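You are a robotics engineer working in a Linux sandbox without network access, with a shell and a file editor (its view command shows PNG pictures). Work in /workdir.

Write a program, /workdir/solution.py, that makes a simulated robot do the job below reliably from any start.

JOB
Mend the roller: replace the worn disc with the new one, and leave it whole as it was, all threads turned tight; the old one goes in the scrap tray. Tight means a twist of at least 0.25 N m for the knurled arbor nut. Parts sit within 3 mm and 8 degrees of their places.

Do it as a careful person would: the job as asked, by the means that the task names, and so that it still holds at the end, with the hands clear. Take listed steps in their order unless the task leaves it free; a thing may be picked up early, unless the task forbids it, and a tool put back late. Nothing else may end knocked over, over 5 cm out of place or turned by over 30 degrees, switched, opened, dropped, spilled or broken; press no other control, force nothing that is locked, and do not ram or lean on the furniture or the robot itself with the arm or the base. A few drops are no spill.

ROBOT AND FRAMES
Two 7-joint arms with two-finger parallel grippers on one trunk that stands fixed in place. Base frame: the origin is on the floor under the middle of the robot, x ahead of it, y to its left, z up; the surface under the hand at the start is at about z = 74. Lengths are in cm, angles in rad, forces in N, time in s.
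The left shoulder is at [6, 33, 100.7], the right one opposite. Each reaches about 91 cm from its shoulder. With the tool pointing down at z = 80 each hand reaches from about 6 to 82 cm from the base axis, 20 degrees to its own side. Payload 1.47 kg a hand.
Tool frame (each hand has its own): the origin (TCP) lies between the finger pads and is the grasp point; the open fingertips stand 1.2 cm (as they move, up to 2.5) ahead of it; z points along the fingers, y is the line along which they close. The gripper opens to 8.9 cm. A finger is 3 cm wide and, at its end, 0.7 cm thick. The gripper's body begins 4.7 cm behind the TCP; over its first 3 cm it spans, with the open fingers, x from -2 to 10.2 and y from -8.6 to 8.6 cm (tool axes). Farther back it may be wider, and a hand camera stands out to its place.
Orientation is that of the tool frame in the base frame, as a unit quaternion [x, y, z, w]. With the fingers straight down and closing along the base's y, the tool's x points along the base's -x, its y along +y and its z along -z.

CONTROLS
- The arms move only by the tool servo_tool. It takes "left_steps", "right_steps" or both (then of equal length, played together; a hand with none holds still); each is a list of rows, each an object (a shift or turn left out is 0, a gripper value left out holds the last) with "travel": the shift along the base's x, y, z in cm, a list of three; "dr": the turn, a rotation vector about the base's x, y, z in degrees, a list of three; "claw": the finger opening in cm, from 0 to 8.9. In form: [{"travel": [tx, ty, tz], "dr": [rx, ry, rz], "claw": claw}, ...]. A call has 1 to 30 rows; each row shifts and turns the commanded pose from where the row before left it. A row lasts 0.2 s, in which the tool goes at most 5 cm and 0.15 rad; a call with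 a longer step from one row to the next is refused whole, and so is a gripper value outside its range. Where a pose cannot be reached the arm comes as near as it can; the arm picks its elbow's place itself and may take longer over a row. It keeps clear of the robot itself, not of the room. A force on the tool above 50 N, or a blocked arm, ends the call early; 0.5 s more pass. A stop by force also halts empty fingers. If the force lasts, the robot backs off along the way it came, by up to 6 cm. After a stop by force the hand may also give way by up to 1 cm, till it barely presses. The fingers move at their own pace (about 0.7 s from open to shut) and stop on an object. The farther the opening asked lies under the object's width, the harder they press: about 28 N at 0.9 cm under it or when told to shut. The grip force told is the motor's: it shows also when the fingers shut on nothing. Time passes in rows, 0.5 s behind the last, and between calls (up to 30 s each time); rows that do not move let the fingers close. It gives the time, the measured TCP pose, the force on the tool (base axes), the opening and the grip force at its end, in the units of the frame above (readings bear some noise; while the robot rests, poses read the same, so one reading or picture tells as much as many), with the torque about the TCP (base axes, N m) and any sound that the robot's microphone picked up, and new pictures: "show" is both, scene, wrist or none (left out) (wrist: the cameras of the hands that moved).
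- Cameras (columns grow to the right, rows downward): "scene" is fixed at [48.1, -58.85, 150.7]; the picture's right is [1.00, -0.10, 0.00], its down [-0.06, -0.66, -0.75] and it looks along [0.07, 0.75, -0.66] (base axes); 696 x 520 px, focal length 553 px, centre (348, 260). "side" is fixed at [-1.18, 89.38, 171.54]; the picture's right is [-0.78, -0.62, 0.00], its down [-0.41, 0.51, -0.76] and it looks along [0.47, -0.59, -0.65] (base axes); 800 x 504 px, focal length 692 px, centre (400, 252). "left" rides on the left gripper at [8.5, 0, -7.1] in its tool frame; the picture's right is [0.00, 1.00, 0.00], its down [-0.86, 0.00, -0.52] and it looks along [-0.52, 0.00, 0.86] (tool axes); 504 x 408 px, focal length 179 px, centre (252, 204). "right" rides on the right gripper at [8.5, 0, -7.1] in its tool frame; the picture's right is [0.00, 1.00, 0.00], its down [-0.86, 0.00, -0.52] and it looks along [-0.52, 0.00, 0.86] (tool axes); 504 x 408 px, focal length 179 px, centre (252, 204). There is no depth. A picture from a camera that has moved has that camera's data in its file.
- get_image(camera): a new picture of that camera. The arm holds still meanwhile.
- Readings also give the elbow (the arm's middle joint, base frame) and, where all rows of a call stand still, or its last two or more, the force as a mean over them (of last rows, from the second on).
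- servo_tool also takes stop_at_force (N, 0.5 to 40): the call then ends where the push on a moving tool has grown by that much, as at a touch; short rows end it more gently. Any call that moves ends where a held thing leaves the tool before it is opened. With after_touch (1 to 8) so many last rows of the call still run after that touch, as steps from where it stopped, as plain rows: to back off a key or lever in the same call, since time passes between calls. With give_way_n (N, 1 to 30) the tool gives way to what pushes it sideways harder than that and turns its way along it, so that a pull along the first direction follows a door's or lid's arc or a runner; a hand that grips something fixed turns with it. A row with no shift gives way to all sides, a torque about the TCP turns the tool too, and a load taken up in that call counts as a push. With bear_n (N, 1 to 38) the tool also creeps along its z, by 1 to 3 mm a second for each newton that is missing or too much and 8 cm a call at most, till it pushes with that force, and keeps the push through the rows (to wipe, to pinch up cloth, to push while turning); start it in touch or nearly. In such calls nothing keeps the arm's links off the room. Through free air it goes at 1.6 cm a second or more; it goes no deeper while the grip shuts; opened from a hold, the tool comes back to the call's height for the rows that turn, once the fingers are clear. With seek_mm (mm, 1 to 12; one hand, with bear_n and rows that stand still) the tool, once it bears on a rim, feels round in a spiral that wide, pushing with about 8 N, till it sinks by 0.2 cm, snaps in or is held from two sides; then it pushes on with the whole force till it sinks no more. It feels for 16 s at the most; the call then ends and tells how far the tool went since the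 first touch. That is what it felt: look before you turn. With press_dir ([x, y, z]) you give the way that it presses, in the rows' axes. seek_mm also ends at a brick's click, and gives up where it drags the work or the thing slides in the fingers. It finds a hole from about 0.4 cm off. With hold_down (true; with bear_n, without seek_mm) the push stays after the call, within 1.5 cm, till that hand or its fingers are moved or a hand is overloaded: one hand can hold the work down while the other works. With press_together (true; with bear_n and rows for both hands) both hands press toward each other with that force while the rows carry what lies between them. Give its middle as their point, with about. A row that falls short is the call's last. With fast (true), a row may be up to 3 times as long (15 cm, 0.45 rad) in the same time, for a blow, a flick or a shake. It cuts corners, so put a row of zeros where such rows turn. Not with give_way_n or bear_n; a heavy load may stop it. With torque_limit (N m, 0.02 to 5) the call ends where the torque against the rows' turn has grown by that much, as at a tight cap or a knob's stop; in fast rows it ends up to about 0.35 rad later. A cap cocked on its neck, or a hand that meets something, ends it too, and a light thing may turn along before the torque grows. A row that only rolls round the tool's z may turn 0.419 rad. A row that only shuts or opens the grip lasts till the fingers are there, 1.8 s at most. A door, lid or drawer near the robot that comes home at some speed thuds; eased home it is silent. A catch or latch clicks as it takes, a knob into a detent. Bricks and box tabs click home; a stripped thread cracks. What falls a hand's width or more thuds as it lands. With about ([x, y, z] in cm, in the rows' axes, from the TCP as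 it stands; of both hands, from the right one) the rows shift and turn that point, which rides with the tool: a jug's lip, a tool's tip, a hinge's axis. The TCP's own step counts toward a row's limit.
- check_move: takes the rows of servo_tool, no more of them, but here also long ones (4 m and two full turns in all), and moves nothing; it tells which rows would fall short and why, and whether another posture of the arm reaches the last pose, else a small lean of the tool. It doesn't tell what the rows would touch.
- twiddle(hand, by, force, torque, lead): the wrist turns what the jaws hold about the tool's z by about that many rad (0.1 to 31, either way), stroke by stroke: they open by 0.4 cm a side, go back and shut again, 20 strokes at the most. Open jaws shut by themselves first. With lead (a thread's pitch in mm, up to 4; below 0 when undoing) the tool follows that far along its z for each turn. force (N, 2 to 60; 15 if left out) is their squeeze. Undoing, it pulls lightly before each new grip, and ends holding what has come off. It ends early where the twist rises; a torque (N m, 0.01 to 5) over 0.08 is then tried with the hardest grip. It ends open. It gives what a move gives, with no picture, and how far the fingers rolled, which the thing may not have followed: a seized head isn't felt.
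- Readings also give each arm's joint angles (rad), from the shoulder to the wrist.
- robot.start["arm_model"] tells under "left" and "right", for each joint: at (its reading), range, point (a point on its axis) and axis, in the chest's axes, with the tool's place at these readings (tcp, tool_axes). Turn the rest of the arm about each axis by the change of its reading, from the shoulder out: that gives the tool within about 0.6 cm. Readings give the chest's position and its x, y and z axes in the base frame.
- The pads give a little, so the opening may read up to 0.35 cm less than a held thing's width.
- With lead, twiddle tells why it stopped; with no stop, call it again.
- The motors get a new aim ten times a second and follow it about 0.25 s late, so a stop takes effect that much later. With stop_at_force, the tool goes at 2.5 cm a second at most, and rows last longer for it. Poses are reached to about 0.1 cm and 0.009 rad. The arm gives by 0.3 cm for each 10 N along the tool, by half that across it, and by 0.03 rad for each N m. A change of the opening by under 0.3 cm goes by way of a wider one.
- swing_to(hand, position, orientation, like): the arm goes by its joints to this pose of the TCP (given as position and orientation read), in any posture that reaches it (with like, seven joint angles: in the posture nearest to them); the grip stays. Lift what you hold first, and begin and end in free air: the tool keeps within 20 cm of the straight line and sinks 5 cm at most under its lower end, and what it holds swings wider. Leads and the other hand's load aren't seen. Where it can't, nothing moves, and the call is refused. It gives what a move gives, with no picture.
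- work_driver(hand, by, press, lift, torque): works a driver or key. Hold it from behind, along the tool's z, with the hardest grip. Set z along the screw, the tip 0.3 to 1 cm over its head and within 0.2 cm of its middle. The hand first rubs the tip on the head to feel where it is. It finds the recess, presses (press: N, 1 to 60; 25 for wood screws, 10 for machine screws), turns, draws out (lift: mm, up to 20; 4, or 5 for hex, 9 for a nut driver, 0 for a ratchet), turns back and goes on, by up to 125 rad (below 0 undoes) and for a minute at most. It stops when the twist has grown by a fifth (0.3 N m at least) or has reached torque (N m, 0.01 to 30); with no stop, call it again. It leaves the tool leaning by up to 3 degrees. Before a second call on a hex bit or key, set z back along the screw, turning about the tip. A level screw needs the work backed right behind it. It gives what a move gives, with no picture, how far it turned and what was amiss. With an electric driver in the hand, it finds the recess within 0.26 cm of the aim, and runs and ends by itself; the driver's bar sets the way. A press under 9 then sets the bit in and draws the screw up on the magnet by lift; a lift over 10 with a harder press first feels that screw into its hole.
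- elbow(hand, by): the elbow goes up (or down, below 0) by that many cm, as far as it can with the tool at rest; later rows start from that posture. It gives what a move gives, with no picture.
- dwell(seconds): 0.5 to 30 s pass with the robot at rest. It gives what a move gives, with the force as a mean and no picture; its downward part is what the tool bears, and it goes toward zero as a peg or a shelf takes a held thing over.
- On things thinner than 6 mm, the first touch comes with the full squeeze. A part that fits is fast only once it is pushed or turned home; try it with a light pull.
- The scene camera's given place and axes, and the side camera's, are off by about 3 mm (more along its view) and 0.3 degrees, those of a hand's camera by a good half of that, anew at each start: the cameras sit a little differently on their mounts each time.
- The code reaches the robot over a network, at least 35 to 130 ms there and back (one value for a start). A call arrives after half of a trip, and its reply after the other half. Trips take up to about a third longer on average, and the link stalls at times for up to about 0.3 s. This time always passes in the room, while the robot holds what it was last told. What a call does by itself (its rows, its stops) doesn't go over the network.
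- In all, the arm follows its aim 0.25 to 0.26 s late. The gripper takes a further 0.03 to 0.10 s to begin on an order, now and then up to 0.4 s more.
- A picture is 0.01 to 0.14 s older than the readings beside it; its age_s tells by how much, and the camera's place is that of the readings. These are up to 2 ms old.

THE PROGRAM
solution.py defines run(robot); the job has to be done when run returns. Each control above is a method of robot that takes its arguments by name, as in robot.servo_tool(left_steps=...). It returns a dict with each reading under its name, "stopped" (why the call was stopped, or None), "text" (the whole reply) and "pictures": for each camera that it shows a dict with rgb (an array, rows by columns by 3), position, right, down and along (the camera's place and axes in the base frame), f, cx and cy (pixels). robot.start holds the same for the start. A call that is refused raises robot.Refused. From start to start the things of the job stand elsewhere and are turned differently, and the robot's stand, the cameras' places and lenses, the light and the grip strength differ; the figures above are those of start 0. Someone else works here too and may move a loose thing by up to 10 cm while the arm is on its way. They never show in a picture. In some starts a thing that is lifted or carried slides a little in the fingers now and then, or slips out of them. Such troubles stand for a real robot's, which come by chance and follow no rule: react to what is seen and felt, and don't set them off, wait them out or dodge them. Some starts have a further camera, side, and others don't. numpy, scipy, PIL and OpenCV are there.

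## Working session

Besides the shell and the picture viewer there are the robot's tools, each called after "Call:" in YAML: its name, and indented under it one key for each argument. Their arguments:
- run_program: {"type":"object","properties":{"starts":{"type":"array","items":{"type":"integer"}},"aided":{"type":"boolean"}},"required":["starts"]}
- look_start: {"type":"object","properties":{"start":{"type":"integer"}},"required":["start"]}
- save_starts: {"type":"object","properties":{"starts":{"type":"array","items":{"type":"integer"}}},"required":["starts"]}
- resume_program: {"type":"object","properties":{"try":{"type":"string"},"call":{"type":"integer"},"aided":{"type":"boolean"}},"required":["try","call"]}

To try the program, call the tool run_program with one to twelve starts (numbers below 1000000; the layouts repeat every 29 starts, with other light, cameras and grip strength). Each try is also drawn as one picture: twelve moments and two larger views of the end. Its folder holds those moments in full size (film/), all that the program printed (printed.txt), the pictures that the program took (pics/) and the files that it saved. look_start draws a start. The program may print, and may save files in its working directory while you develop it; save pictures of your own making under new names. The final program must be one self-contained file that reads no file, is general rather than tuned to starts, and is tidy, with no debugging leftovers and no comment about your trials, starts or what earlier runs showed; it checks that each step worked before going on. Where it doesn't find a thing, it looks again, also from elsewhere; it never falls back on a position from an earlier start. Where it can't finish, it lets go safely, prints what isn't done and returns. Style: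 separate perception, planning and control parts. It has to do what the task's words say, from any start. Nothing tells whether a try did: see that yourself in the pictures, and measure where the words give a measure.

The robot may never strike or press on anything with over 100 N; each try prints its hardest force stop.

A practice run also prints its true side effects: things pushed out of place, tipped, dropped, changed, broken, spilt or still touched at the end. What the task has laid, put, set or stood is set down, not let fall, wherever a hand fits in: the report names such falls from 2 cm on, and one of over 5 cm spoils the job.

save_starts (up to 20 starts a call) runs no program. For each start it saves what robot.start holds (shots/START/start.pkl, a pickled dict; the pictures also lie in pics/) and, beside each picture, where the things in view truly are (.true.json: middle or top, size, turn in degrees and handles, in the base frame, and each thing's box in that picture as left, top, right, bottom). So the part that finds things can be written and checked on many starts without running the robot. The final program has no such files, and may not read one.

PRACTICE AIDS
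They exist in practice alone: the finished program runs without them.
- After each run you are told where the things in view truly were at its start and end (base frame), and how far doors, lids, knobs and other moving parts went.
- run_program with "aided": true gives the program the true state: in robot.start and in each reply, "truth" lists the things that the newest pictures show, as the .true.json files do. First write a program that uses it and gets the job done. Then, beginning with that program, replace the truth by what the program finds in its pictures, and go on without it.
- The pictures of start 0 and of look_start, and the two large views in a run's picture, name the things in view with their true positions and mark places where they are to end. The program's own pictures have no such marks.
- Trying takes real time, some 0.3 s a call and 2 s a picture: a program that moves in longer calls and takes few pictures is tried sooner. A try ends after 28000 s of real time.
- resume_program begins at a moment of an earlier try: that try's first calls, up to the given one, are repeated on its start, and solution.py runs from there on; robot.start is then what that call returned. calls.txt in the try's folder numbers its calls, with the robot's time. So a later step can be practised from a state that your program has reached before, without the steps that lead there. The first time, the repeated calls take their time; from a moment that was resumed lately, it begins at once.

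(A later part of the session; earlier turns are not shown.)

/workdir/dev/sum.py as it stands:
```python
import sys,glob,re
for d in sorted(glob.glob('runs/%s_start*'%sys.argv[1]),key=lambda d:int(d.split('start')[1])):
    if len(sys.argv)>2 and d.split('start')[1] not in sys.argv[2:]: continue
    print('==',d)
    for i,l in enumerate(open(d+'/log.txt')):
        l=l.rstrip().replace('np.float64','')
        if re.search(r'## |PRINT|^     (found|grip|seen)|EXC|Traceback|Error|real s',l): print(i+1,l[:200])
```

```bash
cd /workdir && sed -n 368,516p src/b_perception.py; python3 dev/sum.py 023 4 | cut -c1-190 | head -40
```

```text
    rim, bore, other = (matches[groups == group].sum() / max(np.sum(groups == group), least)
                        for group, least in ((RIM, 28), (BORE, 14), (OTHER, 8)))
    return Sighting(pose, 0.3 * (rim + bore) + 0.25 * min(rim, bore) + 0.15 * other)


def evidence(matches):
    """Grows with each edge that is where it should be, and shrinks with each that is missing."""
    return (np.maximum(matches, -0.1) - 0.27).sum(axis=0) / 12.0


def stands_alone(view, kind, pose):
    """Whether the picture has no clear edge close round the part."""
    ring = kind.middle(pose) + circle(kind.extent + 1.3, 96) @ view.camera.R.T
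    return length(sample(view.edges, view.project(ring)))[view.sees(ring)].max(initial=0.0) < 0.55


def outline_evidence(view, kind, pose, alone):
    """The evidence for an outline; amid other edges its best direction is left out, as any line could give that."""
    _, pixels, normals, _ = pictured_outline(view, kind, pose)
    kept = one_per_cell(pixels, max(1.5, 0.25 * view.picture["f"] / length(pose.p - view.origin)))
    matches = edge_matches(view, pixels[kept], normals[kept])
    aligned = circle(1.0, 12)[:, :2] @ doubled(normals[kept]).T > 0.77
    return evidence(matches) + (0.7 if alone else -max(evidence(matches[these]) for these in aligned))


def ring_colours(view, pose, radius, z):
    points = pose.apply(circle(radius, 36, z))
    return view.colour_at(points)[view.sees(points)]


def share(marks):
    return marks.mean() if len(marks) else 0.0


def has_red_hub(view, pose):
    hub = np.vstack([ring_colours(view, pose, 1.55, 0.0), ring_colours(view, pose, 2.25, -1.0)])
    return share(hub[:, 1] > 0.3) > 0.35


def has_colour(view, kind, pose):
    """Whether the part, and what lies round it, have the colours of its kind."""
    near = 0.0 if pose.inverse().apply(view.origin)[2] > 0 else -kind.steps[0][1]
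    body, brush = ring_colours(view, pose, kind.radius - 0.45, near), ring_colours(view, pose, 3.4, -1.3)
    blueness = body[:, 2] - body[:, 1]
    if kind.name == SPACER.name:
        return share(blueness > 0.05) > 0.3
    if kind.name == WORN.name:
        return has_red_hub(view, pose) and share(is_red(brush)) < 0.5
    if share(blueness > 0.25) > 0.3 or share(body[:, 1] > 0.3) > 0.3:
        return False
    return share(is_brass(brush)) > 0.35 if kind.has_brush else share(is_brass(body)) < 0.3


def outline_peaks(view, kind, plane, attitudes, reach, count, allowed):
    """Likely poses, best first: `attitudes` are poses in the plane's frame, slid up to `reach` along it."""
    cell = np.clip(length(plane.p - view.origin) / view.picture["f"], 0.07 if reach < 4 else 0.11, 0.16)
    margin, tile = int((5.0 + 4.0 * kind.fringed) / cell), int(min(2 * reach, 7.0) / cell) + 1
    tiles = int(np.ceil(2 * reach / cell / tile))
    steps = (np.arange(tiles * tile + 2 * margin) - margin - tiles * tile // 2) * cell
    flat = np.dstack([*np.meshgrid(steps, steps), np.zeros((len(steps), len(steps)))])
    points = plane.apply(flat)
    seen = view.sees(points)
    edges = edge_field(sample(view.image, view.project(points))) * seen[..., None]
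    busy = cv2.blur(length(edges), (int(5.0 / cell),) * 2) > 0.05
    wanted = seen & busy & (length(flat) <= reach)
    wanted[wanted] = allowed(points[wanted][:, :2])
    windows = [np.lib.stride_tricks.sliding_window_view(edges[..., i].copy(), (tile, tile)) for i in range(2)]
    eye = plane.inverse().apply(view.origin)

    def response(attitude, row, column):
        middle = flat[row + tile // 2, column + tile // 2]
        edge, _, along, _ = outline(kind, attitude.shifted(middle), eye)
        cast, ahead = ((eye + (q - eye) * eye[2] / (eye[2] - q[:, 2:]))[:, :2] for q in (edge, edge + 0.01 * along))
        kept = one_per_cell(cast, 0.2)
        columns, rows = np.round((cast[kept] - middle[:2]) / cell).astype(int).clip(-margin, margin).T
        directions = -doubled(unit(ahead - cast)[kept]).astype(np.float32)
        return evidence(sum(windows[i][row + rows, column + columns] * directions[:, i, None, None] for i in range(2)))

    score, which = np.full(wanted.shape, -3.0, np.float32), np.zeros(wanted.shape, int)
    for row, column in product(range(margin, margin + tiles * tile, tile), repeat=2):
        area = np.s_[row:row + tile, column:column + tile]
        if wanted[area].any():
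            scores = np.array([response(attitude, row, column) for attitude in attitudes])
            score[area], which[area] = np.where(wanted[area], scores.max(axis=0), -3.0), scores.argmax(axis=0)
    score = cv2.GaussianBlur(score, (0, 0), 0.7)
    spacing = int((0.5 if reach < 4 else 2.5) / cell) | 1
    peaks = np.argwhere((score == ndimage.maximum_filter(score, spacing)) & (score > -1.0) & wanted)
    peaks = sorted(map(tuple, peaks), key=lambda peak: -score[peak])[:count]
    return [plane @ attitudes[which[peak]].shifted(flat[peak]) for peak in peaks]


def anywhere(places):
    return True


def bore_turns(kind):
    return [Pose.level(np.zeros(3), turn) for turn in np.arange(6 if kind.hexagonal else 1) * SIXTH / 6]


def find_part(view, kind, plane, reach, height_sd=0.003, tilt_sd=0.005, coloured=True, allowed=anywhere):
    """The best sighting of such a part with its top face about in the given plane, or None."""
    starts = outline_peaks(view, kind, plane, bore_turns(kind), reach, 4 if reach < 4 else 12, allowed)
    found = [fit_face(view, kind, start, height_sd, tilt_sd) for start in starts]
    found = [seen for seen in found if seen.support > 0.42 and (not coloured or has_colour(view, kind, seen.pose))]
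    return max(found, key=lambda seen: seen.support, default=None)


@cache
def lying_poses(kind):
    """Ways in which a part may lie or lean on a floor that is 1 cm under the origin."""
    leans = [(0, 1), (27, 6), (58, 10), (90, 12)] + [(122, 10), (153, 6), (180, 1)] * (not kind.reversible)
    if kind.has_brush:
        leans = [(0, 1), (15, 6), (35, 12), (72, 24), (90, 18), (112, 24), (140, 10), (162, 6), (180, 1)]
    return [kind.stood(spin(np.radians(lean) * axis), -UP) for lean, count in leans for axis in circle(1.0, count)]


def fit_fallen(views, first, kind, start):
    """Fits a part of any attitude to the view in which it was spotted, and then to all the views."""
    height_sd = 1.5 if len(views) > 1 else 0.15
    pose, = fit_part([first], replace(kind, hexagonal=False), start, height_sd, 0.3, (3.0, 2.5, 2.0))
    pose = max((pose @ turn for turn in bore_turns(kind)), key=lambda pose: outline_evidence(first, kind, pose, True))
    poses = fit_part(views, kind, pose, height_sd, 0.3, (5.0, 3.5, 2.5, 2.0, 1.5, 1.25))
    coloured, alone = (np.mean([test(view, kind, pose) for view, pose in zip(views, poses)]) > 0.5
                       for test in (has_colour, stands_alone))
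    support = np.mean([outline_evidence(view, kind, pose, alone) for view, pose in zip(views, poses)])
    return Sighting(Pose(poses[0].R, np.mean([pose.p for pose in poses], axis=0)), support if coloured else -9.0)


def find_fallen(views, kind, spot, reach, allowed=anywhere):
    """Sightings, best first, of such a part in any attitude up to `reach` from this spot on the bench."""
    kind = replace(kind, fringed=kind.has_brush)
    plain, plane = replace(kind, hexagonal=False), Pose.level(spot + UP)
    found = []
    for view in views:
        starts = outline_peaks(view, plain, plane, lying_poses(kind), reach, 4 if reach < 4 else 8, allowed)
        starts += [kind.overturned(start) for start in starts if not kind.reversible]
        found += [fit_fallen(views, view, kind, start) for start in starts]
    return sorted(found, key=lambda seen: -seen.support)


def spot_fallen(grid, view, kind, possible, nooks):
    """Sightings from afar of such a part on the possible cells, both on the bare bench and next to things."""
    bare = grid.ring_mean(grid.marks(view, is_bench, 0.0).astype(np.float32), kind.extent + 1.0, kind.extent + 2.5)
    under = np.append(view.origin[:2], grid.z)
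    return [seen for cells in (bare > 0.8, (bare <= 0.8) & ((bare > 0.45) | nooks))
            for seen in find_fallen([view], kind, under, 35.0, grid.test(cells & possible))]


def calibrate(views, top):
== runs/023_start4
129    ## DROP disc far 7.1 z 99 moving
130 PRINT Trying again: the disc was dropped on purpose.
161      seen [([49.74, 40.31, 79.11], 114, (-0.27)), ([48.2, 39.61, 77.62], 122, (-0.28)), ([48.38, 39.33, 79.48], 91, (-0.49))]  TRUE [47.4, 41.9, 75.1] tilt 0
187      seen [([46.0, 19.05, 78.42], 116, (0.47)), ([45.87, 19.0, 79.17], 121, (0.21)), ([46.39, 20.6, 78.13], 119, (-0.35))]  TRUE [46.0, 19.1, 78.4] tilt 114
219      seen [([44.87, 19.76, 78.85], 76, (-0.36)), ([44.72, 19.23, 78.69], 93, (-0.39)), ([44.9, 18.8, 77.47], 146, (-0.49))]  TRUE [46.0, 19.1, 78.4] tilt 114
253      seen [([48.47, 44.48, 79.34], 118, (-0.2)), ([48.37, 44.33, 78.53], 57, (-0.29)), ([46.86, 44.59, 78.81], 92, (-0.37))]  TRUE [47.4, 41.9, 75.1] tilt 0
267      found askew [46.0, 19.05, 78.47] 116  TRUE [46.0, 19.1, 78.4] tilt 114
270 PRINT Trying again: no hand gets at the disc.
300      seen [([45.36, 40.26, 78.14], 115, (-0.2)), ([44.37, 41.23, 78.53], 88, (-0.52)), ([47.46, 39.06, 78.31], 119, (-0.53))]  TRUE [47.4, 41.9, 75.1] tilt 0
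326      seen [([46.03, 19.04, 78.5], 116, (0.18)), ([46.03, 19.04, 78.5], 116, (0.12)), ([45.25, 21.29, 78.1], 121, (-0.21))]  TRUE [46.0, 19.1, 78.4] tilt 114
358      seen [([45.43, 17.94, 78.44], 92, (-0.72)), ([45.01, 18.81, 79.22], 92, (-0.75)), ([45.8, 17.41, 78.38], 89, (-0.82))]  TRUE [46.0, 19.1, 78.4] tilt 114
380      seen [([45.66, 25.69, 79.43], 106, (-9.0)), ([45.89, 26.48, 78.96], 94, (-9.0)), ([46.2, 23.53, 78.9], 68, (-9.0))]  TRUE [46.0, 19.1, 78.4] tilt 114
414      seen [([47.74, 17.68, 78.99], 94, (-0.57)), ([47.83, 17.93, 78.5], 84, (-0.67)), ([47.13, 17.23, 78.85], 60, (-0.71))]  TRUE [46.0, 19.1, 78.4] tilt 114
432      seen [([48.44, 44.32, 78.34], 123, (-0.19)), ([46.83, 44.65, 78.37], 90, (-0.31)), ([47.53, 45.29, 78.48], 90, (-0.44))]  TRUE [47.4, 41.9, 75.1] tilt 0
438      found askew [46.03, 19.04, 78.48] 116  TRUE [46.0, 19.1, 78.4] tilt 114
441 PRINT Trying again: no hand gets at the disc.
471      seen [([48.55, 39.58, 77.91], 122, (-0.15)), ([45.41, 40.25, 78.32], 115, (-0.23)), ([49.3, 39.84, 78.35], 61, (-0.51))]  TRUE [47.4, 41.9, 75.1] tilt 0
497      seen [([46.01, 19.05, 78.44], 116, (-0.11)), ([45.88, 19.1, 78.67], 124, (-0.34)), ([46.05, 19.03, 78.67], 60, (-0.82))]  TRUE [46.0, 19.1, 78.4] tilt 114
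519      seen [([45.11, 43.06, 78.22], 113, (0.06)), ([45.03, 41.71, 77.61], 124, (-0.0)), ([45.92, 39.96, 77.93], 118, (-0.1))]  TRUE [47.4, 41.9, 75.1] tilt 0
545      seen [([46.14, 22.6, 79.13], 57, (-1.2)), ([45.79, 23.44, 78.98], 86, (-9.0)), ([46.74, 26.81, 79.79], 88, (-9.0))]  TRUE [46.0, 19.1, 78.4] tilt 114
579      seen [([48.12, 44.23, 78.99], 116, (0.86)), ([49.59, 43.78, 78.26], 116, (-0.06)), ([49.54, 43.98, 78.48], 110, (-0.11))]  TRUE [47.4, 41.9, 75.1] tilt 0
591      seen [([47.62, 46.29, 79.37], 89, (-0.41)), ([47.13, 46.39, 79.37], 85, (-0.42)), ([47.71, 46.77, 78.42], 119, (-0.46))]  TRUE [47.4, 41.9, 75.1] tilt 0
592      found askew [48.12, 44.23, 78.47] 116  TRUE [47.4, 41.9, 75.1] tilt 0
603 PRINT Trying again: the fingers did not close on the disc.
634      seen [([46.05, 21.05, 78.43], 88, (-0.6)), ([44.96, 21.68, 78.2], 59, (-0.71)), ([45.81, 21.98, 79.28], 99, (-0.77))]  TRUE [46.0, 19.1, 78.4] tilt 114
652      seen [([45.07, 41.72, 77.79], 123, (-0.04)), ([44.87, 42.33, 78.83], 115, (-0.16)), ([45.17, 40.34, 78.1], 119, (-0.2))]  TRUE [47.4, 41.9, 75.1] tilt 0
668      seen [([45.4, 40.3, 77.97], 117, (-0.12)), ([48.41, 39.64, 77.59], 121, (-0.21)), ([49.62, 40.18, 78.6], 118, (-0.43))]  TRUE [47.4, 41.9, 75.1] tilt 0
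689      seen [([46.24, 23.93, 78.9], 92, (-0.38)), ([46.16, 25.91, 78.48], 97, (-9.0)), ([46.9, 26.0, 79.41], 93, (-9.0))]  TRUE [46.0, 19.1, 78.4] tilt 114
706      seen [([45.09, 39.74, 78.19], 120, (-0.25)), ([44.82, 39.02, 78.71], 95, (-0.39)), ([45.8, 39.35, 78.7], 92, (-0.45))]  TRUE [47.4, 41.9, 75.1] tilt 0
737      seen [([48.46, 44.33, 78.06], 117, (0.39)), ([48.73, 44.16, 78.62], 62, (-0.38)), ([45.06, 42.73, 78.36], 122, (-0.53))]  TRUE [47.4, 41.9, 75.1] tilt 0
749      seen [([48.65, 44.57, 78.53], 58, (-0.13)), ([48.47, 44.6, 78.4], 120, (-0.43)), ([48.3, 44.43, 77.97], 119, (-0.48))]  TRUE [47.4, 41.9, 75.1] tilt 0
766      seen [([49.37, 39.31, 78.32], 87, (0.6)), ([49.45, 39.26, 78.55], 90, (0.44)), ([49.84, 39.21, 78.56], 94, (0.14))]  TRUE [47.4, 41.9, 75.1] tilt 0
786      found askew [49.37, 39.31, 78.97] 87  TRUE [47.4, 41.9, 75.1] tilt 0
795 PRINT Trying again: the fingers did not close on the disc.
819      seen [([45.43, 40.39, 78.42], 117, (-0.25)), ([49.48, 40.12, 78.41], 116, (-0.51)), ([48.45, 39.27, 78.76], 91, (-0.55))]  TRUE [47.4, 41.9, 75.1] tilt 0
836      seen [([45.09, 41.81, 77.58], 122, (0.08)), ([44.98, 42.49, 78.38], 118, (-0.23)), ([45.8, 40.19, 77.9], 119, (-0.28))]  TRUE [47.4, 41.9, 75.1] tilt 0
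862      seen [([52.61, 16.53, 79.21], 96, (-9.0)), ([48.8, 16.54, 79.22], 92, (-9.0)), ([48.68, 17.92, 78.35], 92, (-9.0))]  TRUE [46.0, 19.1, 78.4] tilt 114
884      seen [([46.07, 19.14, 78.4], 115, (-0.24)), ([48.33, 18.21, 79.49], 92, (-0.58)), ([47.17, 19.79, 78.82], 116, (-1.03))]  TRUE [46.0, 19.1, 78.4] tilt 114
904      seen [([43.61, 19.2, 78.67], 86, (-0.66)), ([44.74, 16.85, 78.71], 86, (-0.72)), ([44.49, 18.65, 79.27], 90, (-1.03))]  TRUE [46.0, 19.1, 78.4] tilt 114
```

```bash
cd /workdir && sed -n 101,147p src/b_perception.py; grep -n "is_pinch\|SHOVEL\|set_down_path\|levelling\|grip_width\|cant" -r src dev/tail.py exp/inject.py | cut -c1-140; grep -l "claw 0.0" runs/02*/log.txt | head
```

```text
class BenchMap:
    """A grid on the bench, on which the colours of several views are laid together."""
    CELL = 0.5

    def __init__(self, z):
        self.z = z
        self.corner = np.array([15.0, -75.0])
        cells = np.stack(np.meshgrid(np.arange(170), np.arange(300), indexing="ij"), axis=-1)
        self.xy = self.corner + cells * self.CELL

    def points(self, height):
        return np.dstack([self.xy, np.full(self.xy.shape[:2], self.z + height)])

    def marks(self, view, test, height):
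        points = self.points(height)
        return test(view.colour_at(points)) & view.sees(points)

    def footprint(self, views, test, heights):
        """Votes for a prism of this colour: for it where all its heights match, against where bench shows."""
        votes = np.zeros(self.xy.shape[:2], np.float32)
        for view in views:
            votes += np.all([self.marks(view, test, height) for height in heights], axis=0)
            votes -= np.any([self.marks(view, is_bench, height) for height in heights], axis=0)
        return votes

    def mean_over(self, votes, shape, reach):
        """The mean of the votes over a shape laid round each cell."""
        steps = np.arange(-reach, reach + 0.1, self.CELL)
        kernel = shape(*np.meshgrid(steps, steps, indexing="ij")).astype(np.float32)
        return cv2.filter2D(votes, -1, kernel / kernel.sum())

    def ring_mean(self, votes, inner, outer):
        return self.mean_over(votes, lambda x, y: (np.hypot(x, y) >= inner) & (np.hypot(x, y) <= outer), np.ceil(outer))

    def best(self, score):
        index = np.unravel_index(np.argmax(score), score.shape)
        return self.xy[index], score[index]

    def value(self, grid, xy):
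        cells = np.moveaxis((xy - self.corner) / self.CELL, -1, 0)
        return ndimage.map_coordinates(grid, cells, order=1, mode="nearest")

    def test(self, marked):
        """A function that tells of places whether they lie on marked cells."""
        return lambda xy: self.value(marked.astype(np.float32), xy) > 0.5


src/d_control.py:88:        if self.load and ("left the tool" in stopped or self.gap < grip_width(self.load.kind, self.grip) - 0.7):
src/d_control.py:197:        width = grip_width(part.kind, grip)
src/d_control.py:215:        self.set_fingers(SHOVEL_GAP if is_pinch(self.grip) else part.kind.opening)
src/c_planning.py:17:SHOVEL_GAP, SHOVEL_CANT = 3.2, np.pi / 4
src/c_planning.py:22:def hand_pose(position, heading, slant=0.0, cant=0.0):
src/c_planning.py:23:    """Fingers down with the camera's side toward `heading`; a slant raises that side, a cant lowers the +y finger."""
src/c_planning.py:24:    return Pose(spin(heading * UP) @ DOWNWARD @ spin([cant, slant, 0.0]), np.array(position, float))
src/c_planning.py:108:def is_pinch(grip):
src/c_planning.py:112:def grip_width(kind, grip):
src/c_planning.py:113:    return BRUSH_THICKNESS if is_pinch(grip) else 2 * kind.radius
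src/c_planning.py:129:def levelling(grip):
src/c_planning.py:130:    """The slant and the cant with which a hand on the bench brings its load nearest to upright."""
src/c_planning.py:132:    if is_pinch(grip):
src/c_planning.py:133:        return 0.0, -np.sign(axis[1]) * SHOVEL_CANT
src/c_planning.py:137:def shovel_path(spot, heading, cant, stations):
src/c_planning.py:138:    """The poses of a canted hand whose lower fingertip passes the stations for a disc over this spot."""
src/c_planning.py:139:    hand = hand_pose(spot, heading, cant=cant)
src/c_planning.py:140:    tip = hand.R @ [0.0, np.sign(cant) * SHOVEL_GAP / 2, finger_reach(SHOVEL_GAP)]
src/c_planning.py:141:    ahead = toward(heading + np.sign(cant) * np.pi / 2)
src/c_planning.py:145:def set_down_path(kind, grip, spot, heading):
src/c_planning.py:147:    slant, cant = levelling(grip)
src/c_planning.py:148:    if cant:
src/c_planning.py:149:        return shovel_path(spot, heading, cant, LAY)
src/c_planning.py:169:            width = grip_width(kind, grip)
src/c_planning.py:170:            left_over = (hand_pose(np.zeros(3), 0.0, *levelling(grip)) @ grip).tilt
src/c_planning.py:189:            yield Plan(shovel_path(spot, heading, way * SHOVEL_CANT, SCOOP), SHOVEL_GAP, pinch(way, 1.0), abs(raised))
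src/c_planning.py:385:        opening = SHOVEL_GAP if is_pinch(grip) else part.kind.opening
src/c_planning.py:386:        plans = [Plan(set_down_path(part.kind, grip, spot, heading), opening)
dev/tail.py:77:        if name=='regrasp': _log('     grip',[(_np(q.load.kind.middle(q.grip)),_np(np.degrees(levelling(q.grip)),0)) for q in
exp/inject.py:8:    if part and length((goal.p-arm.pose.p)[:2])>10 and _INJ['n']<MAXDROPS and _INJ['done'].get(id(part),0)<2 and rng.random(
runs/020_start0/log.txt
runs/020_start16/log.txt
runs/020_start17/log.txt
runs/020_start5/log.txt
runs/020_start7/log.txt
runs/023_start0/log.txt
runs/023_start3/log.txt
runs/023_start4/log.txt
runs/028_start0/log.txt
```

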